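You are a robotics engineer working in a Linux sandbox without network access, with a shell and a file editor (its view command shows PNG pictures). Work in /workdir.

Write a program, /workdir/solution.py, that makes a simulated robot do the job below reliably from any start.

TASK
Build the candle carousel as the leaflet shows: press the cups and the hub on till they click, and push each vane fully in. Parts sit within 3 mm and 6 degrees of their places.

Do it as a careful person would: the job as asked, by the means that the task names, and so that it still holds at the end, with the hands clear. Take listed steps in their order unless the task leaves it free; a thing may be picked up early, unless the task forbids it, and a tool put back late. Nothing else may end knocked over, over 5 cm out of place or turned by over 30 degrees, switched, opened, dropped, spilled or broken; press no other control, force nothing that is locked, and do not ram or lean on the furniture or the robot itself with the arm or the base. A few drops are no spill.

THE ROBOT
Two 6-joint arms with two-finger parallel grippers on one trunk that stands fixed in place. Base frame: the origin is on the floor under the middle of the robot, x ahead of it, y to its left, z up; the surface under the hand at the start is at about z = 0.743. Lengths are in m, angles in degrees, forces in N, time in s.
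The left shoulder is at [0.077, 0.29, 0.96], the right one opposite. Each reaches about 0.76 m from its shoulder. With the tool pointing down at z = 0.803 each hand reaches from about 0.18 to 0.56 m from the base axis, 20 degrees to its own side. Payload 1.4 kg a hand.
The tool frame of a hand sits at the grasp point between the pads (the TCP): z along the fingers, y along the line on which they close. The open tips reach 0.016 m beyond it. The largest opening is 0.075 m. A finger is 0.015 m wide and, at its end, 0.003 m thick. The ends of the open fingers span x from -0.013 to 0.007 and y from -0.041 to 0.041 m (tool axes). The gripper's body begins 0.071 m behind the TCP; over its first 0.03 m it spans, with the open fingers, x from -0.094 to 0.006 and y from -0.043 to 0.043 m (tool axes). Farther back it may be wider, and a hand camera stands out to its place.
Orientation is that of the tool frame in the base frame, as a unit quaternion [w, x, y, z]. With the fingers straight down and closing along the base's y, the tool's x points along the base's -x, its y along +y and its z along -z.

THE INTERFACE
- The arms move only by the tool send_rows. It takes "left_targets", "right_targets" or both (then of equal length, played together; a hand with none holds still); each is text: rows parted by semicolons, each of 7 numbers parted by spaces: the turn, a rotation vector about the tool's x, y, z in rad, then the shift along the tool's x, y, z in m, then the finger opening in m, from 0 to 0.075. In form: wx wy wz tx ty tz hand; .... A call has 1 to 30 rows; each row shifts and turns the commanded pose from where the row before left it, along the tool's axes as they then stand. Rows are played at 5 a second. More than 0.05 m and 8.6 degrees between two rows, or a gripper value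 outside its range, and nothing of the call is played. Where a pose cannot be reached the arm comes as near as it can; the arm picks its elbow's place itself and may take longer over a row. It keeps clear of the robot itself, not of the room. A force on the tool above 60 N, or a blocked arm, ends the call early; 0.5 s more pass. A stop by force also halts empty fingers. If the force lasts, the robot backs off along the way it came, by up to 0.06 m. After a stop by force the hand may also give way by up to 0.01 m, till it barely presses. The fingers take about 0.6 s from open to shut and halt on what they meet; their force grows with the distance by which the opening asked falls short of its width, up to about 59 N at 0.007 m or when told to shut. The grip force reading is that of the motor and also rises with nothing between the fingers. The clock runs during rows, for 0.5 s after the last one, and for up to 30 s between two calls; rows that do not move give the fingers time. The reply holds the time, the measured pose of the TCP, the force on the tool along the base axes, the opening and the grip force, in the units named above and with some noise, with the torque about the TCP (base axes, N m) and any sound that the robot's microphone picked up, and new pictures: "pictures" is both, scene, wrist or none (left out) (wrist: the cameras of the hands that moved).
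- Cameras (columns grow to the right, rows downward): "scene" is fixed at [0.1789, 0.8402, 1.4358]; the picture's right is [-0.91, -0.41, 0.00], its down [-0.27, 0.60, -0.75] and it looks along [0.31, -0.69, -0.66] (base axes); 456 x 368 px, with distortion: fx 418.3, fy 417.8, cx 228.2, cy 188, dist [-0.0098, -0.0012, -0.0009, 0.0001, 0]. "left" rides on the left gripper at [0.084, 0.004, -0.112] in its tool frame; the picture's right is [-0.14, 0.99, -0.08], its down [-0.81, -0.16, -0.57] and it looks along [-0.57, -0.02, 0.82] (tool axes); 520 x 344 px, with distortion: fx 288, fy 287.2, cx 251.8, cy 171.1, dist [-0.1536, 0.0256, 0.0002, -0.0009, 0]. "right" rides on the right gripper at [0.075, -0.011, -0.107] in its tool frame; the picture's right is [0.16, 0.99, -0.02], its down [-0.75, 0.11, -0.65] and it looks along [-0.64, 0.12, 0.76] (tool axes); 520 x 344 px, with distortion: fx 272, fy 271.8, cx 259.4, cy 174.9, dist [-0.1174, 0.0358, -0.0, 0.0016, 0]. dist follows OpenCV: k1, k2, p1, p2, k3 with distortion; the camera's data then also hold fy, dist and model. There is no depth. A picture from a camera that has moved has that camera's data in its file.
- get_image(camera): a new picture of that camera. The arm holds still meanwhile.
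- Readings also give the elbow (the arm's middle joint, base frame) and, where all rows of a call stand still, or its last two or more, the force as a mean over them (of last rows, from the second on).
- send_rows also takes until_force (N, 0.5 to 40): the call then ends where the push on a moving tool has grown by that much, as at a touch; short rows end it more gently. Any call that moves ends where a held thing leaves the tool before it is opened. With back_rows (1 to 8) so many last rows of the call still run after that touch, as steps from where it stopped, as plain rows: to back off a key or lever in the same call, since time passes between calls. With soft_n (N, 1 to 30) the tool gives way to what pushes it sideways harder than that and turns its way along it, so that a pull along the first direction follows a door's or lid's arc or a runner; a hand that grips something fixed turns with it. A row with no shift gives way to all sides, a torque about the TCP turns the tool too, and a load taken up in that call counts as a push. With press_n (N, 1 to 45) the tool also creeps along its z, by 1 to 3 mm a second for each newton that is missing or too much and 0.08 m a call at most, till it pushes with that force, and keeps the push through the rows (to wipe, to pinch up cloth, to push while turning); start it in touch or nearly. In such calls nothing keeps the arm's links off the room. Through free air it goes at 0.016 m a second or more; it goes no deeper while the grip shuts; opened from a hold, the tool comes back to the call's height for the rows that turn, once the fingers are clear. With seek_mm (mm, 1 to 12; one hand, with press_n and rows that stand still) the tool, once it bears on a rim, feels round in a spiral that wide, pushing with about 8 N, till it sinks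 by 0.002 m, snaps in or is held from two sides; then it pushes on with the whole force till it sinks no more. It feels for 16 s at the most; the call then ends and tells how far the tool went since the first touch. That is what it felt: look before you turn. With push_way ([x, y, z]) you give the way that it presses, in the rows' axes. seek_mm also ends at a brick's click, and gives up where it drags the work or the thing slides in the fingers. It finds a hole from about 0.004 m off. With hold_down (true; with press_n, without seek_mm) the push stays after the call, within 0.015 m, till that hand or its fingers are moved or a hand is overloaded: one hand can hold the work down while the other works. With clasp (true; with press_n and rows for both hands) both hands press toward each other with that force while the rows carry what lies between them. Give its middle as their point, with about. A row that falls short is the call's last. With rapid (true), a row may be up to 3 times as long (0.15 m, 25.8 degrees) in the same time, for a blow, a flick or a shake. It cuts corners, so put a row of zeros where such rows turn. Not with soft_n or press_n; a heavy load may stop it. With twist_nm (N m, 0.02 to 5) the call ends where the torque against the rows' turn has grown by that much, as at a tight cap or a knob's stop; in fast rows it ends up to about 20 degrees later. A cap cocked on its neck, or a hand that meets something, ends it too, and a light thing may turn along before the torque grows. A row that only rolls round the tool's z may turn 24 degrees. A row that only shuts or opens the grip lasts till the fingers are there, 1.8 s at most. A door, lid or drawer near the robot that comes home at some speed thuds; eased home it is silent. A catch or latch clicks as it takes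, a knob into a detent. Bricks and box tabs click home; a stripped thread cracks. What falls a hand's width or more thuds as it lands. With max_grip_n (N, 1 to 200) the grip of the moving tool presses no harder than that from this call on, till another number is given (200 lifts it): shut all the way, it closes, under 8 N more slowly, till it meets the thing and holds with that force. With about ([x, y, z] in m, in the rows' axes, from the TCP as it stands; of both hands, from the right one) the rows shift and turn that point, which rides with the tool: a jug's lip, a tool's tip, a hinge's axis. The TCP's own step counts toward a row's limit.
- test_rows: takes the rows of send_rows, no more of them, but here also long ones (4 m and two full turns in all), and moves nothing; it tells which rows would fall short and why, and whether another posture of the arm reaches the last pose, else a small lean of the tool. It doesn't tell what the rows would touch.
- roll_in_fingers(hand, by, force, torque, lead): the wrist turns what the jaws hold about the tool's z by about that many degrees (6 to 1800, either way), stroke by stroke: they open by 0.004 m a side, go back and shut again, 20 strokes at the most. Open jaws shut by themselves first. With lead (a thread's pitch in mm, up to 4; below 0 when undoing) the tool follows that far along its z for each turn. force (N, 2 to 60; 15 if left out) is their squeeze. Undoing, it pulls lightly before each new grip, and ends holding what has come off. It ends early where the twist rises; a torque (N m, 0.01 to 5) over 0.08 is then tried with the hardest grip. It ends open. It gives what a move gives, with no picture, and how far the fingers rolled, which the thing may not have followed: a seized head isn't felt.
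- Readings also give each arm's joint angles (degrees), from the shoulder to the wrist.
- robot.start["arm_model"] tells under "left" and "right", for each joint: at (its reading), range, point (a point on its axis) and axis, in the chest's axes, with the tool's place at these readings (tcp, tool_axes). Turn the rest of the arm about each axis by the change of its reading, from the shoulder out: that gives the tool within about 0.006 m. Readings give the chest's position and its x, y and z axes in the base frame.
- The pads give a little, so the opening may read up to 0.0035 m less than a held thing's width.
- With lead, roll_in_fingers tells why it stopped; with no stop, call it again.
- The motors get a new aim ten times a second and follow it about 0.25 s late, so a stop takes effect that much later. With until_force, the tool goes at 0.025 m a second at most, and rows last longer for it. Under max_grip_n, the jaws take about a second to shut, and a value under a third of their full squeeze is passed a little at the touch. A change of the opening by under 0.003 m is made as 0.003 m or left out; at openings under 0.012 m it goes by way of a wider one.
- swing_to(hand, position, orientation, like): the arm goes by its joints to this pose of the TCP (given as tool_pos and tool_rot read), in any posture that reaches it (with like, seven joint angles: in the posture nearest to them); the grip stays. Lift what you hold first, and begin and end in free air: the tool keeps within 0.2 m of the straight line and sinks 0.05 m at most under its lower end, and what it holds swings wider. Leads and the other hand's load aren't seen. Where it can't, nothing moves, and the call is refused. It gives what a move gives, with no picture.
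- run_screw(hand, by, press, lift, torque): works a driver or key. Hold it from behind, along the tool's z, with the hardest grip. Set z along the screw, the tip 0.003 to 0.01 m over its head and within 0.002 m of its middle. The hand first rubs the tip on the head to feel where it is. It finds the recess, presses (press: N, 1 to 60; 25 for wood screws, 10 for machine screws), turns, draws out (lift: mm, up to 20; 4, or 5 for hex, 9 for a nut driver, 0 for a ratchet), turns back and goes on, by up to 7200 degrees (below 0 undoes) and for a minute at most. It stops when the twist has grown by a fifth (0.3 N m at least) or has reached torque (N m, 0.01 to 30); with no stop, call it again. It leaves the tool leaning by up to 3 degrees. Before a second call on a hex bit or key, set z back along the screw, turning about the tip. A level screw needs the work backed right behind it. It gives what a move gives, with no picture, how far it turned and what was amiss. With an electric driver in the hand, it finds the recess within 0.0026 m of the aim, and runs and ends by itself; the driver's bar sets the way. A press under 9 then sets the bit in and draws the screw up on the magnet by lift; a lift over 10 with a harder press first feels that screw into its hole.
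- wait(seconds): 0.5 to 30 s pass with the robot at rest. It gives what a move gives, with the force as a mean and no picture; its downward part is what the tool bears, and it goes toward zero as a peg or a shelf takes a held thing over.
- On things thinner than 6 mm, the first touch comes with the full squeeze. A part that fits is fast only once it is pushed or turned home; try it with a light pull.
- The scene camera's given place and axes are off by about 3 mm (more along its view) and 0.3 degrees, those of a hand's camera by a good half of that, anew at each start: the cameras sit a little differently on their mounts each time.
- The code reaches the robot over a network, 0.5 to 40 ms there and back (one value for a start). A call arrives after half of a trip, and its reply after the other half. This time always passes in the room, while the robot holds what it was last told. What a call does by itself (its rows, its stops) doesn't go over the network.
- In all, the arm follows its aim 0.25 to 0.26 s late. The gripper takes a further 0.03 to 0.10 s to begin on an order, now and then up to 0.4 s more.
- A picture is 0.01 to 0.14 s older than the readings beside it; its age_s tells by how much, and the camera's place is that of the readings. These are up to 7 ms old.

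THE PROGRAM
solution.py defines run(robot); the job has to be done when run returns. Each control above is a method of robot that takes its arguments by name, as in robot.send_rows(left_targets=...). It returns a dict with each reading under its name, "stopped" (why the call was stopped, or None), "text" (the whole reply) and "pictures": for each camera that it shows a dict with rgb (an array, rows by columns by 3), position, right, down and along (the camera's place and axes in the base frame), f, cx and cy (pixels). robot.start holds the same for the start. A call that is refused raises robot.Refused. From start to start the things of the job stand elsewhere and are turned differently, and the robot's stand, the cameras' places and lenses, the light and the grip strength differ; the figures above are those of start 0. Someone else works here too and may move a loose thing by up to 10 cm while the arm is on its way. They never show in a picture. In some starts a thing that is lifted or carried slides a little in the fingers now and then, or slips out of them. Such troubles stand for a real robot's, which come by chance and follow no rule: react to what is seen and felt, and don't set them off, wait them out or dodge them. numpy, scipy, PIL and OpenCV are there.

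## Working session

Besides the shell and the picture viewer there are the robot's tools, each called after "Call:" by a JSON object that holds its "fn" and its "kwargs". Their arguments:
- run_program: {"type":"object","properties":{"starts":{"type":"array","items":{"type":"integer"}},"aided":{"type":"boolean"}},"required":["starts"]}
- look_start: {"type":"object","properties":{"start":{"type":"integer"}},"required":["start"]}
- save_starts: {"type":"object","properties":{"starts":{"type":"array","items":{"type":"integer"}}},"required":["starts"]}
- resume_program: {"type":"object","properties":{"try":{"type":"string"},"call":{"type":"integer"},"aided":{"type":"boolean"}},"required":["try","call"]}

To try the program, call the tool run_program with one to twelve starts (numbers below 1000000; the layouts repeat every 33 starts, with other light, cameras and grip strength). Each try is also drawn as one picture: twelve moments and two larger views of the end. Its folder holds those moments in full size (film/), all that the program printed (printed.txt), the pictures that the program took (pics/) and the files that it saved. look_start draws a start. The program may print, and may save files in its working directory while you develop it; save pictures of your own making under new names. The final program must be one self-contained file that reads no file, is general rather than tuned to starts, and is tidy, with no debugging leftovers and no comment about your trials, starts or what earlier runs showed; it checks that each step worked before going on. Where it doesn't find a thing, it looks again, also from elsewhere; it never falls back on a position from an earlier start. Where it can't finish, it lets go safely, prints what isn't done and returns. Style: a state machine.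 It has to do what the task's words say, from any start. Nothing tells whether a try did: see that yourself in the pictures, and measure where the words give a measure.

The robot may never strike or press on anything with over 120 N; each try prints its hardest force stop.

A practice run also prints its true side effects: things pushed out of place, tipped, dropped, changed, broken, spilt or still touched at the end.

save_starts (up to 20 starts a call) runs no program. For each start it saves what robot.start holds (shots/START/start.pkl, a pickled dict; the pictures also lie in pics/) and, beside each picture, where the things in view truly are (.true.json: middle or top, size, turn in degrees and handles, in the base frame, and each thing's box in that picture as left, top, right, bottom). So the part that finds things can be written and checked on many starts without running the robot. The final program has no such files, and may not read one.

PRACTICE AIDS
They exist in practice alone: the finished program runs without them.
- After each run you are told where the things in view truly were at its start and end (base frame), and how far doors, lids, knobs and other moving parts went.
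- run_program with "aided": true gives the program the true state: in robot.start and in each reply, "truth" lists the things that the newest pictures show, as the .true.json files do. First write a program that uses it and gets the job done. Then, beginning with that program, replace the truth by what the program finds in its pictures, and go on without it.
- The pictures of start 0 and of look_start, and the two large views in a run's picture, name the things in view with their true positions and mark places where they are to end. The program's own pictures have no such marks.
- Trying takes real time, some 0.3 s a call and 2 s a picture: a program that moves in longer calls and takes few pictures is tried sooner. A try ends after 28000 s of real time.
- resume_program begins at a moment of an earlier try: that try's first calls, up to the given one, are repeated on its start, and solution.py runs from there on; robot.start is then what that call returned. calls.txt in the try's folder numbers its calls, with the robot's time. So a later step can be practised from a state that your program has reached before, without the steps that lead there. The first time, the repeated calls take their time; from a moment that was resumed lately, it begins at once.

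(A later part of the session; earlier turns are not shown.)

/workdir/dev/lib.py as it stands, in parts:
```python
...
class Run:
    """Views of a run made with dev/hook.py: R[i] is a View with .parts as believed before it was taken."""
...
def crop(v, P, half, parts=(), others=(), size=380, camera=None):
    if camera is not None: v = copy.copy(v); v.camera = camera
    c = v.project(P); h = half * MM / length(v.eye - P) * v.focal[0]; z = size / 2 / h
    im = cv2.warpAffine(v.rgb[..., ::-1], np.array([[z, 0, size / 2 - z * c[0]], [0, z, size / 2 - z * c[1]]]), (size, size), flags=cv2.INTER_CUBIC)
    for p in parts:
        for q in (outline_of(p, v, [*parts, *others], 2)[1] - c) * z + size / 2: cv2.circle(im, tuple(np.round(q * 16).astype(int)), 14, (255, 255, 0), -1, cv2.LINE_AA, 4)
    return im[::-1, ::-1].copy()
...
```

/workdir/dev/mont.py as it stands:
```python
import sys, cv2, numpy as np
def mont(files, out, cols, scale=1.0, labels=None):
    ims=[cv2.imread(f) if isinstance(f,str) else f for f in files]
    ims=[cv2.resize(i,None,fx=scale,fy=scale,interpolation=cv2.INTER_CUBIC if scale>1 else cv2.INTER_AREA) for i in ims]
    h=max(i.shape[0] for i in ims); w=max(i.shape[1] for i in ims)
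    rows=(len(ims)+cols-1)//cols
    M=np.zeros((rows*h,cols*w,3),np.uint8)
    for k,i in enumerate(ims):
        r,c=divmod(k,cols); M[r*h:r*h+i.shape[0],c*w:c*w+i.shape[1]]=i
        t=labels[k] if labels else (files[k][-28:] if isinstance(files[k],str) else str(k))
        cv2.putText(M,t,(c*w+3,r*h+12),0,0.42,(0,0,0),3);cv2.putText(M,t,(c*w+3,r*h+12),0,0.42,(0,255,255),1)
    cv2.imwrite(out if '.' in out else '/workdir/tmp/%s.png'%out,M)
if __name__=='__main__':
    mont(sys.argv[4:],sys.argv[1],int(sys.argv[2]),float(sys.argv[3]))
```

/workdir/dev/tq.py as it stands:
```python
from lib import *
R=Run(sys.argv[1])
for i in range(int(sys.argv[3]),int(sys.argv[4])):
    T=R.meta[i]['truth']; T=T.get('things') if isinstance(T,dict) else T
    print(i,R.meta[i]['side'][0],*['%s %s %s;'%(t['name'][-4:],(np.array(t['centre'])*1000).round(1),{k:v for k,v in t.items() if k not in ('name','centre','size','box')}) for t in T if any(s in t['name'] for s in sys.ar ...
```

```bash
cd /workdir; cat dev/x6.py; grep -v "fit \|scene" runs/056_start114/dev.txt | cut -c1-170 | head -70
```

```text
def peek(b, tag):
    A = b.bench.arms[0]; T = []; at = lambda t: np.array(t['centre']) * 1000
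    for cam in ('scene', 'left', 'right'):
        U = A.robot.get_image(camera=cam).get('truth'); U = U.get('things') if isinstance(U, dict) else U
        T += [u for u in U if all(u['centre'] != t['centre'] for t in T)]
        if sum('vane' in t['name'] and at(t)[2] > 900 for t in T) >= len(b.bench.all('hub')[0].riders()) and any('spindle' in t['name'] for t in T): break
    for n in ('spindle', 'foot'):
        NOW[n] = ([t for t in T if n in t['name']] + [NOW.get(n)])[0]; T.append(NOW[n])
    sp = [t for t in T if 'spindle' in t['name']]; f = [at(t) for t in T if 'foot' in t['name']][0]; c = 2 * at(sp[0]) - f
    V = sorted([(at(t) - c, t) for t in T if 'vane' in t['name'] and at(t)[2] > 900], key=lambda x: heading(x[0]))
    out = [length(v[:2]) - 65.6 * b.bench.scale for v, t in V]
    say('PEEK %-10s t%.1f' % (tag, NOW['t']), (at(sp[0]) - f)[:2], 'z%.0f y%.0f |' % (at(sp[0])[2], sp[0]['yaw']), *['%.0f: %.1f z%.0f t%d y%.0f,' % (heading(v) / DEG, o, at(t)[2], t['tilt'], t['yaw']) for (v, t), o in zip(V, out)])
    return {int(heading(v) / DEG): o for (v, t), o in zip(V, out)}
def sync(b):
    S = peek(b, 'sync'); hub = b.bench.all('hub')[0]
    e = np.mean([wrap(h * DEG - heading(hub.pose[:3, 0]), 60 * DEG) for h in S]); hub.pose = hub.pose @ turn(EZ, e)
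    for v in hub.riders():
        h = min(S, key=lambda h: abs(wrap(h * DEG - heading(v.seat.outward)))); v.pose = nudged(v.seat.pose, S[h] * MM * v.seat.outward)
def poke(b, v, calls):
    sync(b); B = b.bench; arm, vane, start, stroke = cheapest(b.planner.touches([v]))[0]
    say('POKE', arm.side, '%.0f' % (heading(v.seat.outward) / DEG), calls)
    B.rest(arm.other); arm.opening = 0.0; B.move(arm, start @ BACK); arm.settle(start, 2 * MM)
    for rows in calls:
        if rows: arm.follow(arm.calibration.posture(pose([stroke + o * MM * v.seat.outward + u * MM * EZ for o, u in rows]) @ start)[0])
        else: arm._call('wait', seconds=0.5)
        peek(b, 'rows' if rows else 'wait')
    b.withdraw(arm); peek(b, 'away')
def hold(b, squeeze, calls, lift=0):
    sync(b); hub = b.bench.all('hub')[0]; say('HOLD', squeeze, lift)
    job = cheapest(b.planner.slide(hub, hub.pose)); job = job._replace(grip=job.grip._replace(squeeze=squeeze)); b.job, b.arm, b.part, b.seat = job, job.arm, hub, None; A = job.arm
    b.approach(); A.opening = 0.0; A.stay(1, max_grip_n=squeeze); S = peek(b, 'shut')
    if lift: A.glide(nudged(A.tool, lift * MM * EZ)); S = peek(b, 'lift')
    for _ in range(calls):
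        if max(S.values()) > 9.5: break
        A._call('wait', seconds=0.5); S = peek(b, 'wait')
    A.opening = 0.04; A.stay(1); peek(b, 'open'); b.withdraw(A); peek(b, 'away')
def run(robot):
    b = resume(robot, '054_start114/state_1340.pkl'); B = b.bench; B.check = lambda: None; hub = B.all('hub')[0]
    at = lambda h: min(hub.riders(), key=lambda v: abs(wrap(heading(v.seat.outward) - h * DEG)))
    one, two = at(136), at(-165); quick = [[(0, 0), (0, 0), (15, 0)], [], [], []]
    poke(b, one, quick); poke(b, two, [[(0, 0), (0, 0)], [(15, 0)], [], [], []])
    poke(b, one, [[(0, 0), (0, 0)], [(3, -1), (6, -3)], [(9, -6)], [(15, -8)], [], []])
    poke(b, two, quick); poke(b, one, quick)
    hold(b, 5, 6)
    poke(b, two, quick); poke(b, one, quick)
    hold(b, 30, 6)
PEEK sync       t0.0 [0. 0.] z878 y-66 | -165: 3.9 z982 t145 y-165, -105: 5.8 z982 t35 y-105,
POKE left 136 [[(0, 0), (0, 0), (15, 0)], [], [], []]
PEEK rows       t1810.5 [0. 0.] z878 y-67 | -166: 4.6 z982 t145 y-165, -106: 6.1 z982 t35 y-106, 134: 1.3 z983 t35 y135,
PEEK wait       t1811.5 [0. 0.] z878 y-67 | -166: 4.6 z982 t145 y-165, -106: 6.1 z982 t35 y-106, 135: 2.0 z983 t35 y135,
PEEK wait       t1812.5 [0. 0.] z878 y-67 | -166: 4.6 z982 t145 y-165, -106: 6.1 z982 t35 y-106, 135: 2.0 z983 t35 y135,
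PEEK wait       t1813.5 [0. 0.] z878 y-67 | -166: 4.6 z982 t145 y-165, -106: 6.1 z982 t35 y-106, 135: 2.0 z983 t35 y135,
PEEK away       t1815.6 [0. 0.] z878 y-67 | -166: 4.6 z982 t145 y-165, -106: 6.1 z982 t35 y-106, 135: 2.0 z983 t35 y135,
PEEK sync       t1815.6 [0. 0.] z878 y-67 | -166: 4.6 z982 t145 y-165, -106: 6.1 z982 t35 y-106, 135: 2.0 z983 t35 y135,
POKE right -165 [[(0, 0), (0, 0)], [(15, 0)], [], [], []]
PEEK rows       t1828.0 [1. 0.] z878 y-67 | -166: -0.5 z985 t145 y-165, -105: 5.8 z983 t34 y-106, 133: 1.4 z983 t36 y134,
PEEK rows       t1828.8 [0. 0.] z878 y-67 | -166: 1.4 z983 t145 y-166, -106: 6.3 z982 t35 y-106, 134: 4.2 z983 t35 y134,
PEEK wait       t1829.8 [0. 0.] z878 y-67 | -166: 3.6 z983 t145 y-166, -106: 6.3 z982 t35 y-106, 134: 5.6 z982 t35 y134,
PEEK wait       t1830.8 [0. 0.] z878 y-67 | -166: 4.6 z982 t145 y-166, -106: 6.3 z982 t35 y-106, 135: 6.3 z982 t35 y134,
PEEK wait       t1831.8 [0. 0.] z878 y-67 | -166: 5.6 z982 t145 y-166, -106: 6.3 z982 t35 y-106, 134: 7.0 z982 t35 y134,
PEEK away       t1833.9 [0. 0.] z878 y-67 | -166: 7.7 z982 t145 y-166, -105: 7.0 z982 t35 y-106, 134: 9.8 z981 t35 y134,
PEEK sync       t1833.9 [0. 0.] z878 y-67 | -166: 7.7 z982 t145 y-166, -105: 7.0 z982 t35 y-106, 134: 9.8 z981 t35 y134,
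POKE left 135 [[(0, 0), (0, 0)], [(3, -1), (6, -3)], [(9, -6)], [(15, -8)], [], []]
PEEK rows       t1844.7 [ 1. -1.] z878 y-67 | -166: 7.7 z982 t146 y-166, -105: 7.0 z982 t34 y-106, 134: 0.6 z985 t35 y135,
PEEK rows       t1845.7 [ 1. -1.] z878 y-68 | -167: 9.4 z982 t146 y-167, -107: 6.6 z981 t34 y-107, 133: 1.4 z984 t35 y133,
PEEK rows       t1846.5 [ 0. -1.] z878 y-68 | -167: 9.2 z981 t146 y-168, -106: 6.3 z981 t35 y-107, 133: 0.7 z984 t35 y133,
PEEK rows       t1847.2 [0. 0.] z878 y-69 | -168: 10.2 z981 t145 y-168, -108: 6.9 z982 t35 y-108, 132: 1.4 z983 t35 y132,
PEEK wait       t1848.2 [0. 0.] z878 y-69 | -168: 10.2 z981 t145 y-168, -108: 6.9 z982 t35 y-108, 132: 2.8 z983 t35 y132,
PEEK wait       t1849.2 [0. 0.] z878 y-69 | -168: 10.2 z981 t145 y-168, -108: 6.9 z982 t35 y-108, 133: 3.5 z982 t35 y132,
PEEK away       t1851.3 [0. 0.] z878 y-69 | -168: 10.2 z981 t145 y-168, -108: 6.9 z982 t35 y-108, 133: 3.5 z982 t35 y132,
PEEK sync       t1851.3 [0. 0.] z878 y-69 | -168: 10.2 z981 t145 y-168, -108: 6.9 z982 t35 y-108, 133: 3.5 z982 t35 y132,
POKE left -167 [[(0, 0), (0, 0), (15, 0)], [], [], []]
PEEK rows       t1857.6 [0. 0.] z878 y-69 | -168: 1.9 z983 t145 y-167, -108: 6.9 z982 t35 y-108, 133: 4.9 z982 t35 y132,
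PEEK wait       t1858.6 [0. 0.] z878 y-68 | -167: 3.1 z983 t145 y-167, -108: 6.9 z982 t35 y-108, 133: 6.3 z982 t35 y132,
PEEK wait       t1859.6 [0. 0.] z878 y-68 | -167: 4.1 z982 t145 y-167, -107: 7.9 z982 t35 y-108, 133: 6.3 z982 t35 y133,
PEEK wait       t1860.6 [0. 0.] z878 y-68 | -167: 4.1 z982 t145 y-167, -107: 7.9 z982 t35 y-108, 133: 6.3 z982 t35 y133,
PEEK away       t1862.7 [0. 0.] z878 y-68 | -167: 4.1 z982 t145 y-167, -107: 7.9 z982 t35 y-108, 133: 6.3 z982 t35 y133,
PEEK sync       t1862.7 [0. 0.] z878 y-68 | -167: 4.1 z982 t145 y-167, -107: 7.9 z982 t35 y-108, 133: 6.3 z982 t35 y133,
POKE left 133 [[(0, 0), (0, 0), (15, 0)], [], [], []]
PEEK rows       t1868.8 [0. 0.] z878 y-69 | -168: 3.9 z982 t145 y-168, -108: 7.2 z982 t35 y-108, 132: 1.4 z983 t35 y132,
PEEK wait       t1869.8 [0. 0.] z878 y-69 | -168: 5.9 z982 t145 y-168, -108: 7.2 z982 t35 y-108, 132: 2.8 z983 t35 y132,
PEEK wait       t1870.8 [0. 0.] z878 y-69 | -168: 5.9 z982 t145 y-168, -108: 7.2 z982 t35 y-108, 132: 3.6 z983 t35 y132,
PEEK wait       t1871.8 [0. 0.] z878 y-69 | -168: 5.9 z982 t145 y-168, -108: 7.2 z982 t35 y-108, 132: 3.6 z983 t35 y132,
PEEK away       t1874.0 [0. 0.] z878 y-69 | -168: 5.9 z982 t145 y-168, -108: 7.2 z982 t35 y-108, 132: 3.6 z983 t35 y132,
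PEEK sync       t1874.0 [0. 0.] z878 y-69 | -168: 5.9 z982 t145 y-168, -108: 7.2 z982 t35 y-108, 132: 3.6 z983 t35 y132,
HOLD 5 0
  approach t1887 c52 miss [ 0.6 -0.2  0.1]
PEEK shut       t1889.1 [0. 0.] z878 y-69 | -168: 7.0 z982 t145 y-168, -108: 7.2 z982 t35 y-108, 132: 4.3 z983 t35 y132,
PEEK wait       t1890.1 [0. 0.] z878 y-69 | -168: 10.0 z981 t145 y-168, -108: 8.2 z982 t35 y-108, 132: 5.0 z982 t35 y132,
PEEK open       t1891.1 [0. 0.] z878 y-69 | -168: 11.0 z981 t145 y-169, -108: 7.2 z982 t35 y-108, 132: 5.7 z982 t35 y132,
PEEK away       t1893.2 [0. 0.] z878 y-69 | -168: 11.0 z981 t145 y-169, -108: 7.2 z982 t35 y-108, 132: 5.7 z982 t35 y132,
PEEK sync       t1893.2 [0. 0.] z878 y-69 | -168: 11.0 z981 t145 y-169, -108: 7.2 z982 t35 y-108, 132: 5.7 z982 t35 y132,
POKE left -168 [[(0, 0), (0, 0), (15, 0)], [], [], []]
PEEK rows       t1905.3 [0. 0.] z878 y-69 | -168: 1.9 z983 t145 y-168, -108: 8.2 z982 t35 y-108, 132: 7.1 z982 t35 y132,
PEEK wait       t1906.3 [0. 0.] z878 y-69 | -168: 2.9 z983 t145 y-168, -108: 8.2 z982 t35 y-108, 132: 8.5 z982 t35 y132,
PEEK wait       t1907.3 [0. 0.] z878 y-69 | -168: 3.9 z982 t145 y-168, -108: 8.2 z982 t35 y-108, 132: 8.5 z982 t35 y132,
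PEEK wait       t1908.3 [0. 0.] z878 y-69 | -168: 3.9 z982 t145 y-168, -108: 8.2 z982 t35 y-108, 132: 8.5 z982 t35 y132,
PEEK away       t1910.4 [0. 0.] z878 y-69 | -168: 3.9 z982 t145 y-168, -108: 8.2 z982 t35 y-108, 132: 8.5 z982 t35 y132,
PEEK sync       t1910.4 [0. 0.] z878 y-69 | -168: 3.9 z982 t145 y-168, -108: 8.2 z982 t35 y-108, 132: 8.5 z982 t35 y132,
POKE left 132 [[(0, 0), (0, 0), (15, 0)], [], [], []]
PEEK rows       t1916.9 [0. 0.] z878 y-70 | -169: 4.7 z982 t145 y-169, -109: 7.6 z982 t35 y-109, 131: 1.5 z983 t35 y131,
PEEK wait       t1917.9 [0. 0.] z878 y-70 | -169: 5.7 z982 t145 y-169, -109: 7.6 z982 t35 y-109, 131: 2.9 z983 t35 y131,
PEEK wait       t1918.9 [0. 0.] z878 y-70 | -169: 5.7 z982 t145 y-169, -109: 7.6 z982 t35 y-109, 132: 3.6 z983 t35 y131,
PEEK wait       t1919.9 [0. 0.] z878 y-70 | -169: 5.7 z982 t145 y-169, -109: 7.6 z982 t35 y-109, 132: 3.6 z983 t35 y131,
PEEK away       t1922.1 [0. 0.] z878 y-70 | -169: 5.7 z982 t145 y-169, -109: 7.6 z982 t35 y-109, 132: 3.6 z983 t35 y131,
PEEK sync       t1922.1 [0. 0.] z878 y-70 | -169: 5.7 z982 t145 y-169, -109: 7.6 z982 t35 y-109, 132: 3.6 z983 t35 y131,
HOLD 30 0
  approach t1935 c81 miss [0.  0.2 0.6]
PEEK shut       t1936.4 [0. 1.] z878 y-70 | -168: 9.0 z981 t145 y-169, -109: 9.4 z982 t35 y-109, 132: 4.3 z982 t35 y131,
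PEEK wait       t1937.4 [0. 1.] z878 y-70 | -169: 11.9 z980 t145 y-169, -109: 9.4 z982 t35 y-109, 132: 4.3 z982 t35 y131,
PEEK open       t1938.3 [0. 0.] z878 y-70 | -169: 11.7 z980 t145 y-169, -109: 8.5 z982 t35 y-109, 131: 7.2 z982 t35 y131,
PEEK away       t1940.4 [0. 0.] z878 y-70 | -169: 11.7 z980 t145 y-169, -109: 8.5 z982 t35 y-109, 131: 7.2 z982 t35 y131,
```

```bash
cd /workdir; grep -v "fit confirm\|fit likeness" runs/058_start122/dev.txt | cut -c1-190 | head -120
```

```text
  survey t102 c88 parts 20
choose t102 c88 JOB carry right cup [332.2  42.7 742.7] -> [ 480.  -300.   741.6] pitch 29 cost 0.0
  approach t128 c99 miss [-0.7 -0.6 -0.3]
  grasp t130 c100 width 23.2 of 22.9
  lift t134 c102 
      fit check_hold [31] cup 0.57 [ 0.6  1.3 -0.4] [ 2.1 -0.5 -0.1]
      fit check_hold [31] cup 0.57 [ 0.7  1.5 -0.4] [ 2.2 -0.7 -0.2]
      fit check_hold [31] cup 0.56 [ 0.8  1.7 17.1] [ 1.9 -0.5 -0.1]
      fit check_hold [31] cup 0.15 [2.2 3.7 3.4] [-0.7  0.   0. ]
  carry t139 c105 hold [0.7 0.3 0.9] [-0.5 -1.8  0.4]
      fit check_hold [32] cup 0.58 [ 0.3 -0.1 -0.5] [-0.5  0.3  0. ]
      fit check_hold [32] cup 0.58 [ 0.4 -0.1 -0.7] [-0.5  0.3  0. ]
      fit check_hold [32] cup 0.60 [-2.3 -0.1 18.2] [-0.6  7.1 -0.3]
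      fit check_hold [32] cup 0.18 [-4.   0.3  6.5] [ 0.5  6.2 -0.2]
  set_down t143 c110 
  release t147 c112 
      turn cup -0.0
  review t155 c117 
choose t155 c117 JOB slide right foot [545.9  23.2 741.6] -> [400.  -20.  741.6] turn 37 pitch 29 cost 0.0
  approach t169 c127 miss [-0.3 -0.5 -0.5]
  grasp t171 c128 width 5.5 of 5.4
  slide t180 c132 
  release t183 c134 
      turn foot -9.0
  review t193 c139 
choose t193 c139 JOB carry right cup [ 481.3 -299.9  739.6] -> [ 380.7 -104.   759.2] pitch 21 cost 0.1
  approach t207 c150 miss [-1.   0.  -0.2]
  grasp t209 c151 width 23.2 of 22.9
  lift t212 c153 
      fit check_hold [43] cup 0.58 [-0.5  0.3  1.2] [ 0.6 -1.8  0.4]
      fit check_hold [43] cup 0.59 [-0.8  0.2  1.5] [ 0.4 -2.1  0.3]
      fit check_hold [43] cup 0.46 [ 6.   1.5 14.6] [ 0.5 -2.2 -0.1]
      fit check_hold [43] cup 0.17 [-2.2  0.7  0.7] [-0.  13.7 -0. ]
  carry t217 c156 hold [ 1.9  0.1 -1.5] [-0.5 -1.6 -0.2]
      fit check_hold [44, 45] cup 0.55 [ 1.1  1.  -1.9] [-1.8  1.3  0. ]
      fit check_hold [44, 45] cup 0.55 [ 1.3  1.1 -2.1] [-1.7  1.4 -0.2]
      fit check_hold [44, 45] cup 0.47 [ 3.   1.  15.5] [-0.7 -3.8  0.1]
      fit check_hold [44, 45] cup 0.15 [-5.7 -2.1  0.6] [-1.6 -0.3  0.1]
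      fit sight [44, 45] foot 0.73 [1.8 0.2 0.8] [ 0.  -0.   0.2]
  sight t224 c161 rel [-2.4  0.6 35.4] [-1.9  1.3 -0.3]
      fit measure [46, 47] foot 0.78 [-0.9 -0.5 -0.4] [ 0. -0. -0.] cup 0.53 [0.7 1.  1.9] [ 1.8 -2.2 -0.2]
    seen rel [-0.1  0.9 20.9] [ 1.8 -1.9 -0.3]
      fit measure [48, 49] foot 0.72 [0.2 1.  0.1] [ 0. -0.  0.] cup 0.53 [ 0.3 -0.4  0.1] [0.4 0.2 0. ]
    seen rel [-0.9 -1.9 11.9] [ 0.4  0.4 -0. ]
      fit measure [50, 51] foot 0.74 [-0.   0.1  0.2] [ 0.  -0.  -0.1] cup 0.57 [ 0.1  0.1 -0.2] [-0.3 -0.4  0.2]
    seen rel [-0.4 -0.9 10.1] [-0.5 -0.3  0.4]
  align t237 c182 rel [ 0.1  0.1 10.5] [-0.1 -0.1  0. ]
    sway 2.9 rel [1.8 0.1 6.5] [-0.1 -0.5 -0. ]
  insert t242 c186 rel [ 2.  -0.2  7. ] [ 0.7 -0.1  0. ]
  lower t244 c187 rel [-0.2  0.3  6.2] [0.1 0.1 0. ]
      push 5 0.0 left 7.2 [1.9 0.9 4.6]
      push 5 0.1 left 7.3 [-0.9 -1.2  2.3]
      push 5 0.0 left 7.2 [-1.4 -0.4  3.9]
      push 12 0.0 left 7.4 [ 0.7  0.4 10. ]
      push 12 0.3 left 7.1 [ 0.1 -0.8  9.9]
      push 12 0.0 left 7.1 [-0.2 -0.5 11.1]
      push 20 0.0 left 7.6 [ 0.4  0.3 16.6]
      push 20 0.3 left 7.3 [ 0.6  0.9 15.9]
      push 20 0.0 left 7.3 [ 0.3  0.6 15.4]
      push 28 0.0 left 5.6 [-0.2 -0.1 22.7]
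      push 28 0.3 left 4.7 [ 0.4 -1.  22.5]
      push 28 0.0 left 4.8 [-0.6  0.4 22.8]
      push 35 0.0 left 1.8 [ 1.5  1.9 27.1]
      push 35 0.3 left 0.8 [ 2.2  0.5 29.4]
      push 35 0.0 left 0.6 [ 0.2  0.1 29.4]
      push 35 0.0 left 0.6 [-0.2  0.7 29.2]
      push 35 0.3 left 0.5 [ 1.8  0.8 30.2]
      push 35 0.0 left 0.3 [-0.6  0.7 30.3]
      push 42 0.0 left 0.7 [-0.5  1.1 35.6]
      push 42 0.3 left 0.2 [ 0.5  0.6 34.1]
      push 42 0.0 left -0.2 [-1.3  0.3 34.5]
      push 48 0.0 left -0.3 [ 0.6  1.9 40.6]
      push 48 0.3 left -0.6 [ 0.   0.8 39.5]
      push 48 0.0 left -0.7 [-0.7 -0.4 40.1]
      push 54 0.0 left -1.6 [ 0.9  1.4 45.7]
      push 54 0.3 left -1.8 [ 0.3  1.4 44.4]
      push 54 0.0 left -1.9 [-1.3  0.5 43.9]
  press t293 c217 rel [ 2.   1.1 -2.9] [-0.1 -0.7 -0.4]
## The cup did not go home; trying again.
    sway 7.3 rel [ 2.   1.1 -2.9] [-0.1 -0.7 -0.4]
  back_out t297 c220 
      push 5 0.0 left -0.6 [-0.6 -1.5  1.7]
      push 5 0.1 left -1.6 [-2.9 -2.4  4.1]
      push 5 0.0 left -1.5 [-0.2 -1.1  3.9]
      push 12 0.0 left -0.6 [0.3 0.3 9.8]
      push 12 0.3 left -1.0 [ 0.1 -1.  10.1]
      push 12 0.0 left -1.0 [0.  0.  9.7]
      push 20 0.0 left -0.1 [ 0.1  0.2 15.1]
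      push 20 0.3 left -0.1 [ 1.3  0.6 18. ]
      push 20 0.0 left -0.0 [ 0.4  1.  17.1]
      push 28 0.0 left -0.6 [-0.9  0.7 24.2]
      push 28 0.3 left -0.7 [ 0.6  0.7 24.8]
      push 28 0.0 left -0.7 [-1.   0.4 23. ]
      push 35 0.0 left -3.3 [ 0.1  1.7 27.6]
      push 35 0.3 left -3.5 [-2.3 -1.3 27.4]
      push 35 0.0 left -3.3 [-0.8 -0.8 27.9]
      push 42 0.0 left -2.4 [ 0.9  1.5 34.1]
      push 42 0.3 left -2.7 [-1.4 -1.  34.9]
      push 42 0.0 left -2.6 [-1.  -0.1 34.4]
      push 48 0.0 left -1.9 [ 1.5  1.8 39.1]
      push 48 0.3 left -2.2 [-2.  -0.2 40. ]
      push 48 0.0 left -2.2 [ 0.1  0.9 39.7]
      push 54 0.0 left -1.7 [ 0.6  2.2 45.4]
      push 54 0.3 left -1.6 [-0.1  1.  45. ]
      push 54 0.0 left -1.6 [ 0.4  1.6 45.2]
  press t336 c246 rel [-1.8 -2.9 -3.1] [-0.9  0.2 -0.4]
## The cup did not go home; trying again.
    sway 5.9 rel [-1.8 -2.9 -3.1] [-0.9  0.2 -0.4]
  back_out t340 c249 
      push 5 0.0 left -1.6 [ 0.5 -0.6  5.3]
      push 5 0.1 left -1.7 [ 2.  -0.6  3. ]
      push 5 0.0 left -1.8 [-0.2 -0.9  3.3]
      push 12 0.0 left -1.1 [ 0.8  0.5 10.3]
      push 12 0.3 left -1.0 [ 1.8 -0.5  9.4]
      push 12 0.0 left -1.1 [-0.8 -0.7 10.5]
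      push 20 0.0 left -0.4 [ 0.2  0.1 18.5]
      push 20 0.3 left -0.6 [ 0.5 -0.7 16.7]
      push 20 0.0 left -0.7 [ 1.1  0.1 16.9]
      push 28 0.0 left -0.8 [ 0.2  0.1 23.7]
      push 28 0.3 left -1.0 [-0.3 -0.1 24.3]
```

View /workdir/runs/058_start122/film.png

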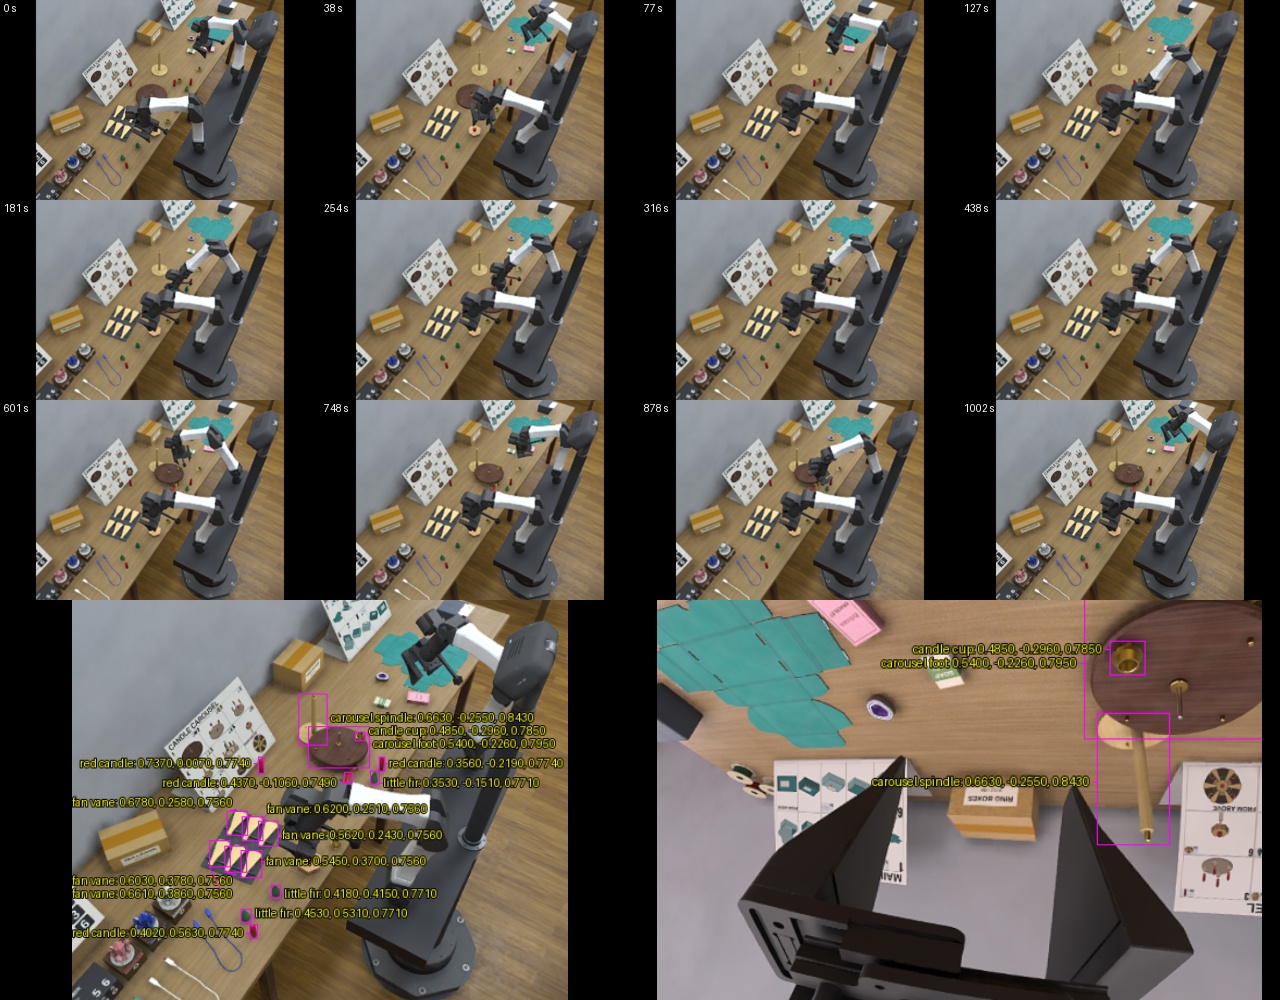

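```bash
cd /workdir; grep -v "fit confirm\|fit likeness\|  push \|check_hold" runs/058_start122/dev.txt | cut -c1-190 | sed -n 42,100p; grep -c heard runs/058_start122/dev.txt;  cd dev; python3 tq.py 058_start122 cup,foot 50 75 | cut -c1-330
```

```text
  back_out t340 c249 
  press t379 c275 rel [-4.3 -4.5 -3.2] [-1.1  0.8 -0.5]
## The cup did not go home; trying again.
  back_out t384 c279 
  lower t384 c279 rel [-0.1 -0.1 -1.8] [-1.3  1.2 -0.3]
  press t424 c305 rel [-0.4 -1.3 -3.9] [ 0.1  0.1 -0.2]
## The cup did not go home; trying again.
    sway 7.0 rel [-0.4 -1.3 -3.9] [ 0.1  0.1 -0.2]
  back_out t427 c308 
  press t467 c334 rel [-4.6 -4.6 -4.2] [-0.8  0.7  0.2]
## The cup did not go home; trying again.
    sway 6.5 rel [-4.6 -4.6 -4.2] [-0.8  0.7  0.2]
  back_out t471 c337 
  press t510 c363 rel [-6.3 -6.3 -4.6] [-1.4  0.9  0. ]
## The cup did not go home; trying again.
  back_out t517 c367 
  carry t522 c370 hold [-3.2  1.6 -1.5] [-1.6  0.1  0.6]
   !! 527.4 {'heard': 'snap'}
  set_down t536 c380 
  release t540 c382 
      turn cup -0.0
## Setback in 'review': a cup is not where it was
  recover t552 c390 
  search t604 c412 parts 20
      fit find_standing [65] foot 0.03 [-2.7 -2.4  0.8] [0. 0. 0.]
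      fit find_standing [65] foot 0.06 [-0.7  0.1  1.1] [0.  0.  1.8]
      fit find_standing [64, 69, 65] foot 0.09 [-1.1  3.2  0.5] [0. 0. 0.]
      fit find_standing [64, 69, 65] foot 0.10 [0.4 0.5 0.8] [0. 0. 2.]
  search t674 c434 parts 20
      fit find_standing [72, 94, 74, 77, 70, 75, 76] foot 0.16 [4.2 0.9 1.4] [0. 0. 0.]
      fit find_standing [72, 94, 74, 77, 70, 75, 76] foot 0.25 [ 1.2 -0.1  1.3] [ 0.   0.  -0.6]
      fit find_standing [72, 73, 94, 74, 95, 70, 71] foot 0.10 [-3.   2.1 -3.1] [0. 0. 0.]
      fit find_standing [72, 73, 94, 74, 95, 70, 71] foot 0.10 [-0.1  2.   1. ] [ 0.   0.  -1.6]
      fit find_standing [82, 78, 74, 97, 87] foot 0.07 [2.3 0.5 0.6] [0. 0. 0.]
      fit find_standing [82, 78, 74, 97, 87] foot 0.07 [ 0.  -1.2 -0.1] [ 0.   0.  -0.4]
      fit find_standing [95, 73, 94, 93, 97, 92, 71] foot 0.18 [5.  1.3 3.1] [0. 0. 0.]
      fit find_standing [95, 73, 94, 93, 97, 92, 71] foot 0.20 [ 1.  -0.9  0.8] [0.  0.  1.3]
      fit find_standing [72, 94, 74, 70, 75, 76, 96] foot 0.12 [ 6.9  1.7 -0.2] [0. 0. 0.]
      fit find_standing [72, 94, 74, 70, 75, 76, 96] foot 0.17 [ 2.3 -0.4 -0.5] [ 0.   0.  -0.3]
  survey t777 c519 parts 20
      fit find_standing [100, 101, 123, 122, 98, 105, 103] foot 0.11 [-1.6  1.9  0.8] [0. 0. 0.]
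      fit find_standing [100, 101, 123, 122, 98, 105, 103] foot 0.11 [-0.6  0.   0.7] [ 0.   0.  -2.8]
      fit find_standing [100, 123, 101, 122, 105, 98, 103] foot 0.14 [ 3.5  0.9 -1. ] [0. 0. 0.]
      fit find_standing [100, 123, 101, 122, 105, 98, 103] foot 0.19 [ 2.8 -0.3  1.4] [0.  0.  0.4]
      fit find_standing [123, 101, 122, 125, 102, 124, 120] foot 0.19 [ 4.5 -0.5  2.7] [0. 0. 0.]
      fit find_standing [123, 101, 122, 125, 102, 124, 120] foot 0.22 [ 1.2 -1.1  0.8] [0.  0.  0.6]
      fit find_standing [100, 123, 101, 105, 122, 98, 103] foot 0.14 [ 3.9 -0.4  2.1] [0. 0. 0.]
      fit find_standing [100, 123, 101, 105, 122, 98, 103] foot 0.13 [ 0.9 -0.1  0.8] [ 0.   0.  -1.1]
      fit find_standing [106, 110, 102, 103, 125] foot 0.11 [ 2.7 -3.3  0.2] [0. 0. 0.]
      fit find_standing [106, 110, 102, 103, 125] foot 0.11 [ 1.  -0.2 -0.1] [ 0.   0.  -2.8]
  survey t888 c605 parts 20
      fit find_standing [128, 150, 130, 129, 151, 126, 131] foot 0.11 [-5.9  1.4 -1.9] [0. 0. 0.]
      fit find_standing [128, 150, 130, 129, 151, 126, 131] foot 0.09 [-1.2  1.4  0.1] [0.  0.  3.8]
      fit find_standing [128, 150, 129, 130, 126, 133, 131] foot 0.14 [ 1.2 -0.9 -0.9] [0. 0. 0.]
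      fit find_standing [128, 150, 129, 130, 126, 133, 131] foot 0.20 [-0.  -0.3  0.2] [ 0.   0.  -2.4]
      fit find_standing [128, 150, 130, 129, 133, 126, 131] foot 0.15 [1.8 2.2 4. ] [0. 0. 0.]
      fit find_standing [128, 150, 130, 129, 133, 126, 131] foot 0.16 [0.5 0.6 0.6] [0.  0.  2.7]
      fit find_standing [151, 129, 150, 146, 127, 126, 147] foot 0.17 [ 3.4 -0.6  2.1] [0. 0. 0.]
      fit find_standing [151, 129, 150, 146, 127, 126, 147] foot 0.19 [2.5 0.6 1.2] [0.  0.  0.8]
1
50 r foot [407. -19. 777.] {'yaw': -60.0, 'tilt': 0, 'foot_top_z': [0.74, 0.814]};  cup [ 382. -106.  782.] {'yaw': 146.0, 'tilt': 2, 'foot_top_z': [0.767, 0.797]};
51 l foot [407. -19. 777.] {'yaw': -60.0, 'tilt': 0, 'foot_top_z': [0.74, 0.814]};  cup [ 382. -106.  782.] {'yaw': 146.0, 'tilt': 2, 'foot_top_z': [0.767, 0.797]};
52 r foot [402. -24. 782.] {'yaw': -60.0, 'tilt': 3, 'foot_top_z': [0.737, 0.826]};  cup [ 380. -111.  783.] {'yaw': 153.0, 'tilt': 12, 'foot_top_z': [0.764, 0.802]};
53 r foot [396. -30. 782.] {'yaw': -61.0, 'tilt': 3, 'foot_top_z': [0.737, 0.827]};  cup [ 371. -116.  783.] {'yaw': 155.0, 'tilt': 8, 'foot_top_z': [0.765, 0.8]};
54 r foot [395. -30. 797.] {'yaw': -61.0, 'tilt': 12, 'foot_top_z': [0.728, 0.865]};  cup [ 369. -117.  811.] {'yaw': 155.0, 'tilt': 8, 'foot_top_z': [0.794, 0.829]};
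55 r foot [ 535. -221.  816.] {'yaw': -80.0, 'tilt': 18, 'foot_top_z': [0.735, 0.897]};  cup [ 482. -292.  804.] {'yaw': 123.0, 'tilt': 9, 'foot_top_z': [0.786, 0.821]};
56 r foot [ 540. -226.  795.] {'yaw': -83.0, 'tilt': 7, 'foot_top_z': [0.744, 0.847]};  cup [ 485. -296.  785.] {'yaw': 115.0, 'tilt': 3, 'foot_top_z': [0.769, 0.8]};
57 r foot [ 540. -226.  795.] {'yaw': -83.0, 'tilt': 7, 'foot_top_z': [0.744, 0.847]};  cup [ 485. -296.  785.] {'yaw': 115.0, 'tilt': 3, 'foot_top_z': [0.769, 0.8]};
58 r foot [ 540. -226.  795.] {'yaw': -83.0, 'tilt': 7, 'foot_top_z': [0.744, 0.847]};  cup [ 485. -296.  785.] {'yaw': 115.0, 'tilt': 3, 'foot_top_z': [0.769, 0.8]};
59 r foot [ 540. -226.  795.] {'yaw': -83.0, 'tilt': 7, 'foot_top_z': [0.744, 0.847]};  cup [ 485. -296.  785.] {'yaw': 115.0, 'tilt': 3, 'foot_top_z': [0.769, 0.8]};
60 r foot [ 540. -226.  795.] {'yaw': -83.0, 'tilt': 7, 'foot_top_z': [0.744, 0.847]};  cup [ 485. -296.  785.] {'yaw': 115.0, 'tilt': 3, 'foot_top_z': [0.769, 0.8]};
61 r foot [ 540. -226.  795.] {'yaw': -83.0, 'tilt': 7, 'foot_top_z': [0.744, 0.847]};  cup [ 485. -296.  785.] {'yaw': 115.0, 'tilt': 3, 'foot_top_z': [0.769, 0.8]};
62 r foot [ 540. -226.  795.] {'yaw': -83.0, 'tilt': 7, 'foot_top_z': [0.744, 0.847]};  cup [ 485. -296.  785.] {'yaw': 115.0, 'tilt': 3, 'foot_top_z': [0.769, 0.8]};
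63 r foot [ 540. -226.  795.] {'yaw': -83.0, 'tilt': 7, 'foot_top_z': [0.744, 0.847]};  cup [ 485. -296.  785.] {'yaw': 115.0, 'tilt': 3, 'foot_top_z': [0.769, 0.8]};
64 r foot [ 540. -226.  795.] {'yaw': -83.0, 'tilt': 7, 'foot_top_z': [0.744, 0.847]};  cup [ 485. -296.  785.] {'yaw': 115.0, 'tilt': 3, 'foot_top_z': [0.769, 0.8]};
65 r foot [ 540. -226.  795.] {'yaw': -83.0, 'tilt': 7, 'foot_top_z': [0.744, 0.847]};  cup [ 485. -296.  785.] {'yaw': 115.0, 'tilt': 3, 'foot_top_z': [0.769, 0.8]};
66 r foot [ 540. -226.  795.] {'yaw': -83.0, 'tilt': 7, 'foot_top_z': [0.744, 0.847]};  cup [ 485. -296.  785.] {'yaw': 115.0, 'tilt': 3, 'foot_top_z': [0.769, 0.8]};
67 l foot [ 540. -226.  795.] {'yaw': -83.0, 'tilt': 7, 'foot_top_z': [0.744, 0.847]};  cup [343. 161. 754.] {'yaw': 39.0, 'tilt': 0, 'foot_top_z': [0.74, 0.768]};
68 l foot [ 540. -226.  795.] {'yaw': -83.0, 'tilt': 7, 'foot_top_z': [0.744, 0.847]};  cup [343. 161. 754.] {'yaw': 39.0, 'tilt': 0, 'foot_top_z': [0.74, 0.768]};
69 l foot [ 540. -226.  795.] {'yaw': -83.0, 'tilt': 7, 'foot_top_z': [0.744, 0.847]};  cup [ 485. -296.  785.] {'yaw': 115.0, 'tilt': 3, 'foot_top_z': [0.769, 0.8]};
70 l foot [ 540. -226.  795.] {'yaw': -83.0, 'tilt': 7, 'foot_top_z': [0.744, 0.847]};  cup [ 485. -296.  785.] {'yaw': 115.0, 'tilt': 3, 'foot_top_z': [0.769, 0.8]};
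71 l foot [ 540. -226.  795.] {'yaw': -83.0, 'tilt': 7, 'foot_top_z': [0.744, 0.847]};  cup [ 485. -296.  785.] {'yaw': 115.0, 'tilt': 3, 'foot_top_z': [0.769, 0.8]};
72 l foot [ 540. -226.  795.] {'yaw': -83.0, 'tilt': 7, 'foot_top_z': [0.744, 0.847]};  cup [ 485. -296.  785.] {'yaw': 115.0, 'tilt': 3, 'foot_top_z': [0.769, 0.8]};
73 l foot [ 540. -226.  795.] {'yaw': -83.0, 'tilt': 7, 'foot_top_z': [0.744, 0.847]};  cup [343. 161. 754.] {'yaw': 39.0, 'tilt': 0, 'foot_top_z': [0.74, 0.768]};
74 l foot [ 540. -226.  795.] {'yaw': -83.0, 'tilt': 7, 'foot_top_z': [0.744, 0.847]};  cup [343. 161. 754.] {'yaw': 39.0, 'tilt': 0, 'foot_top_z': [0.74, 0.768]};
```

```bash
cd /workdir; grep -n -A3 "^FINGER_TIP\|^FINGER_ROOT\|^PALM" src/b_view.py | head -20; grep -v "fit confirm\|fit likeness\|check_hold\|fit measure\|seen rel\|find_standing" runs/058_start124/dev.txt | awk '/push/{if($3=="0.0" && last!=$2){last=$2; next}; if($3!="0.0"){next}; printf "%s:%s ", $2, $5; last=""; next} {print}' | cut -c1-230 | sed -n 38,135p
```

```text
7:FINGER_TIP = np.array([(7, 0, 16), (7, 2.5, 16), (-2, 0, 16), (-2, 2.5, 16), (6, 0.5, -8), (6, 6.5, -8), (-21, 0.5, -8), (-21, 6.5, -8)]) * MM
8:FINGER_ROOT = np.array([(6, 0.5, -8), (6, 6.5, -8), (-21, 0.5, -8), (-50, 2, -45), (-94, 3, -66), (3, 2, -70),
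9-                        (3, 26.5, -70), (3, 24.5, -56), (-94, 26, -70)]) * MM
10:PALM = np.array(list(itertools.product((-94, 6), (-44, 44), (-67, -140)))) * MM
11-
12-
13-class View:
  release t387 c257 
      turn cup 0.0
  review t394 c262 
choose t394 c262 JOB carry right cup [ 396.6 -283.   742.2] -> [367.1 -55.7 758.5] pitch 13 cost 0.2
  approach t405 c273 miss [ 1.1 -0.2 -0. ]
## Setback in 'grasp': the fingers closed to 0 mm, which does not suit the cup
  recover t411 c277 
  search t461 c299 parts 20
choose t461 c299 JOB carry right cup [ 369.5 -384.7  741.8] -> [367.1 -55.7 758.5] pitch 29 cost 0.1
  approach t495 c309 miss [0.9 0.  0.1]
  grasp t497 c310 width 21.6 of 21.5
  lift t500 c312 
  carry t505 c315 hold [-0.6  0.2 -0.4] [-1.  0.  0.]
      fit sight [75, 76] foot 0.80 [ 0.6  0.  -0.2] [-0.  -0.   0.2]
  sight t512 c320 rel [-2.1  0.3 36.8] [-1.2 -0.6 -0.6]
  align t523 c338 rel [ 0.3  0.9 10.1] [ 0.2 -0.1  0.1]
    sway 2.6 rel [0.7 1.6 5.9] [ 0.4 -0.2  0.1]
  insert t529 c342 rel [1.5 2.4 7.2] [1.1 0.2 0. ]
  lower t530 c343 rel [-0.5  0.6  6. ] [0.9 0.1 0.2]
5:6.5 12:5.8 20:4.1    !! 549.2 {'heard': 'snap'}
  press t551 c356 rel [-0.9 -0.5 -4.6] [-0.1 -0.1  0.4]
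  release t555 c358 
## A cup is fitted.
  inspect t556 c360 
choose t556 c360 JOB carry right cup [ 462.7 -431.2  741.7] -> [ 419.4 -163.1  759.2] pitch 21 cost 0.1
  approach t569 c373 miss [0.5 0.6 0.1]
  grasp t571 c374 width 20.6 of 21.5
  lift t574 c376 
  carry t579 c379 hold [ 1.   0.6 -0.4] [-0.8 -2.1  0.4]
      fit sight [86, 87] foot 0.76 [1.7 1.6 1.1] [-0.  -0.   0.1]
  sight t586 c384 rel [-4.1 -1.  36.3] [-1.8  1.1 -0. ]
  align t593 c396 rel [-0.6  0.2  9.4] [-0.   0.1 -0.1]
    sway 2.3 rel [0.6 0.4 5.1] [-0.  -0.3  0. ]
  insert t599 c400 rel [ 0.5 -0.4  6.2] [ 0.3  0.1 -0.1]
  lower t600 c401 rel [-0.1 -0.1  4.7] [ 0.2  0.2 -0. ]
5:5.7 12:5.2 20:4.7 28:-4.8 28:-4.4 35:-8.1 42:-7.8 48:-7.8 54:-7.5   press t649 c431 rel [-11.5  -5.   -6.7] [-1.   1.7  0.1]
## The cup did not go home; trying again.
    sway 15.7 rel [-11.5  -5.   -6.7] [-1.   1.7  0.1]
  back_out t660 c438 
      fit sight [93, 94] foot 0.72 [ 0.6 -0.7 -0.1] [ 0.  -0.   0.2]
  sight t667 c443 rel [ 1.5  0.7 36.5] [ 0.3 -2.3 -0.1]
  align t678 c465 rel [-0.3  0.1  9.2] [-0.2  0.2  0.2]
    sway 13.2 rel [2.3 0.7 2.4] [-0.1 -0.2  0.2]
    rub rel [-1.2 -3.6  2.6] [-0.4  0.6  0.1] rel [-0.2  2.1  1.2] [0.5 0.1 0.2]
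    sway 15.8 rel [-0.   2.   1.1] [0.4 0.1 0.2]
  insert t700 c475 rel [-0.3 -3.   2.4] [-0.2  0.4 -0.1]
## The cup did not go home; trying again.
  back_out t706 c479 
      fit sight [104, 105] foot 0.79 [-0.   0.1  0.3] [-0.  -0.   0.2]
  sight t710 c484 rel [ 1.3 -0.4 35.1] [ 5.8 -8.9 -0.3]
  align t719 c499 rel [-0.4  0.3  9.1] [-0.2  0.1 -0. ]
    sway 14.1 rel [0.7 0.8 1.8] [ 0.  -0.1  0.1]
    rub rel [ 1.9 -1.7  2.3] [ 0.  -0.1 -0.2] rel [1.8 3.9 0.2] [ 0.3 -0.4 -0.1]
    sway 15.0 rel [1.5 3.7 0. ] [ 0.3 -0.4  0.1]
  insert t741 c509 rel [ 1.2 -1.5  2. ] [ 0.2  0.1 -0.3]
## The cup did not go home; trying again.
  back_out t748 c513 
      fit sight [111, 112] foot 0.80 [ 0.2 -1.  -0.2] [-0.   0.  -0.1]
  sight t756 c518 rel [-1.  -0.8 36.4] [ 1.1  1.2 -0.3]
  align t768 c539 rel [-0.1  0.   9.2] [-0.1  0.  -0.1]
    sway 14.1 rel [ 0.5 -0.2  0.8] [-0.1 -0.2 -0. ]
    rub rel [ 2.  -1.4  4. ] [ 0.2 -0.2 -0.4] rel [1.7 3.3 0.7] [ 0.4 -0.3 -0.2]
    sway 15.4 rel [1.2 2.9 0.4] [ 0.3 -0.4 -0.2]
  insert t790 c549 rel [ 2.1 -2.7  2. ] [ 0.5 -0.  -0.6]
## The cup did not go home; trying again.
  back_out t796 c553 
  carry t807 c557 hold [-3.3  0.5 -4.8] [ -0.4 -33.3  -0. ]
  set_down t811 c561 
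  release t814 c563 
      turn cup 0.0
  review t822 c568 
choose t822 c568 JOB carry right cup [ 456.8 -426.3  741.9] -> [ 526.  -109.8  760.8] pitch 13 cost 0.2
  approach t837 c582 miss [0.6 0.1 0.7]
  grasp t839 c583 width 20.8 of 21.5
  lift t842 c585 
  carry t848 c588 hold [-1.1  0.2 -2.1] [-0.2 -2.3  0.3]
      fit sight [128, 129] foot 0.80 [ 0.9 -0.6 -0.7] [ 0.  -0.   0.6]
  sight t855 c593 rel [-2.5  1.2 39.1] [-0.7 -0.8 -0.6]
  align t866 c611 rel [-0.3  0.8  9.1] [0.2 0.1 0.1]
    sway 2.6 rel [-0.2  0.8  7.4] [ 0.2 -0.   0.1]
  insert t872 c615 rel [-0.4 -0.2  7.6] [ 0.7  0.3 -0.3]
  lower t873 c616 rel [ 1.1 -1.6  7.9] [ 0.2 -0.  -0.4]
5:7.5 12:6.1 20:5.2 28:-3.4 28:-3.5 35:-8.6 35:-8.7 42:-9.3 48:-10.8 51:-10.8   press t926 c649 rel [-3.6  1.1 -4.2] [0.3 0.6 0.4]
## The cup did not go home; trying again.
    sway 1.9 rel [-3.6  1.1 -4.2] [0.3 0.6 0.4]
  back_out t930 c652 
5:-3.6 12:-3.5 20:-3.9 28:-5.5 35:-10.2 35:-10.6 42:-10.8 48:-11.0 52:-11.1   press t974 c681 rel [-3.9 -1.3 -4.3] [-0.   0.6  0.2]
## The cup did not go home; trying again.
    sway 2.0 rel [-3.9 -1.3 -4.3] [-0.   0.6  0.2]
  back_out t978 c684 
5:-3.8 12:-3.9 20:-4.2    !! 995.0 {'heard': 'snap'}
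28:-5.2   press t998 c698 rel [-3.4  0.4 -4.3] [0.2 0.7 0.4]
  release t1002 c700 
## A cup is fitted.
  inspect t1003 c702 
choose t1003 c702 JOB carry right cup [ 480.7 -269.9  741.7] -> [ 420.3 -162.2  759.3] pitch 21 cost 0.1
  approach t1013 c712 miss [ 0.5  0.4 -0.1]
  grasp t1016 c713 width 20.6 of 21.5
```

```bash
cd /workdir/dev; cat > _t.py <<'E'
from lib import *
R=Run('058_start122')
P=np.array([.381,-.108,.782])
mont([crop(R[i],P,40) for i in (50,51,52,53)],'a',4,1,['50','51','52','53'])
E
python3 _t.py
```

```text
(no output)
```

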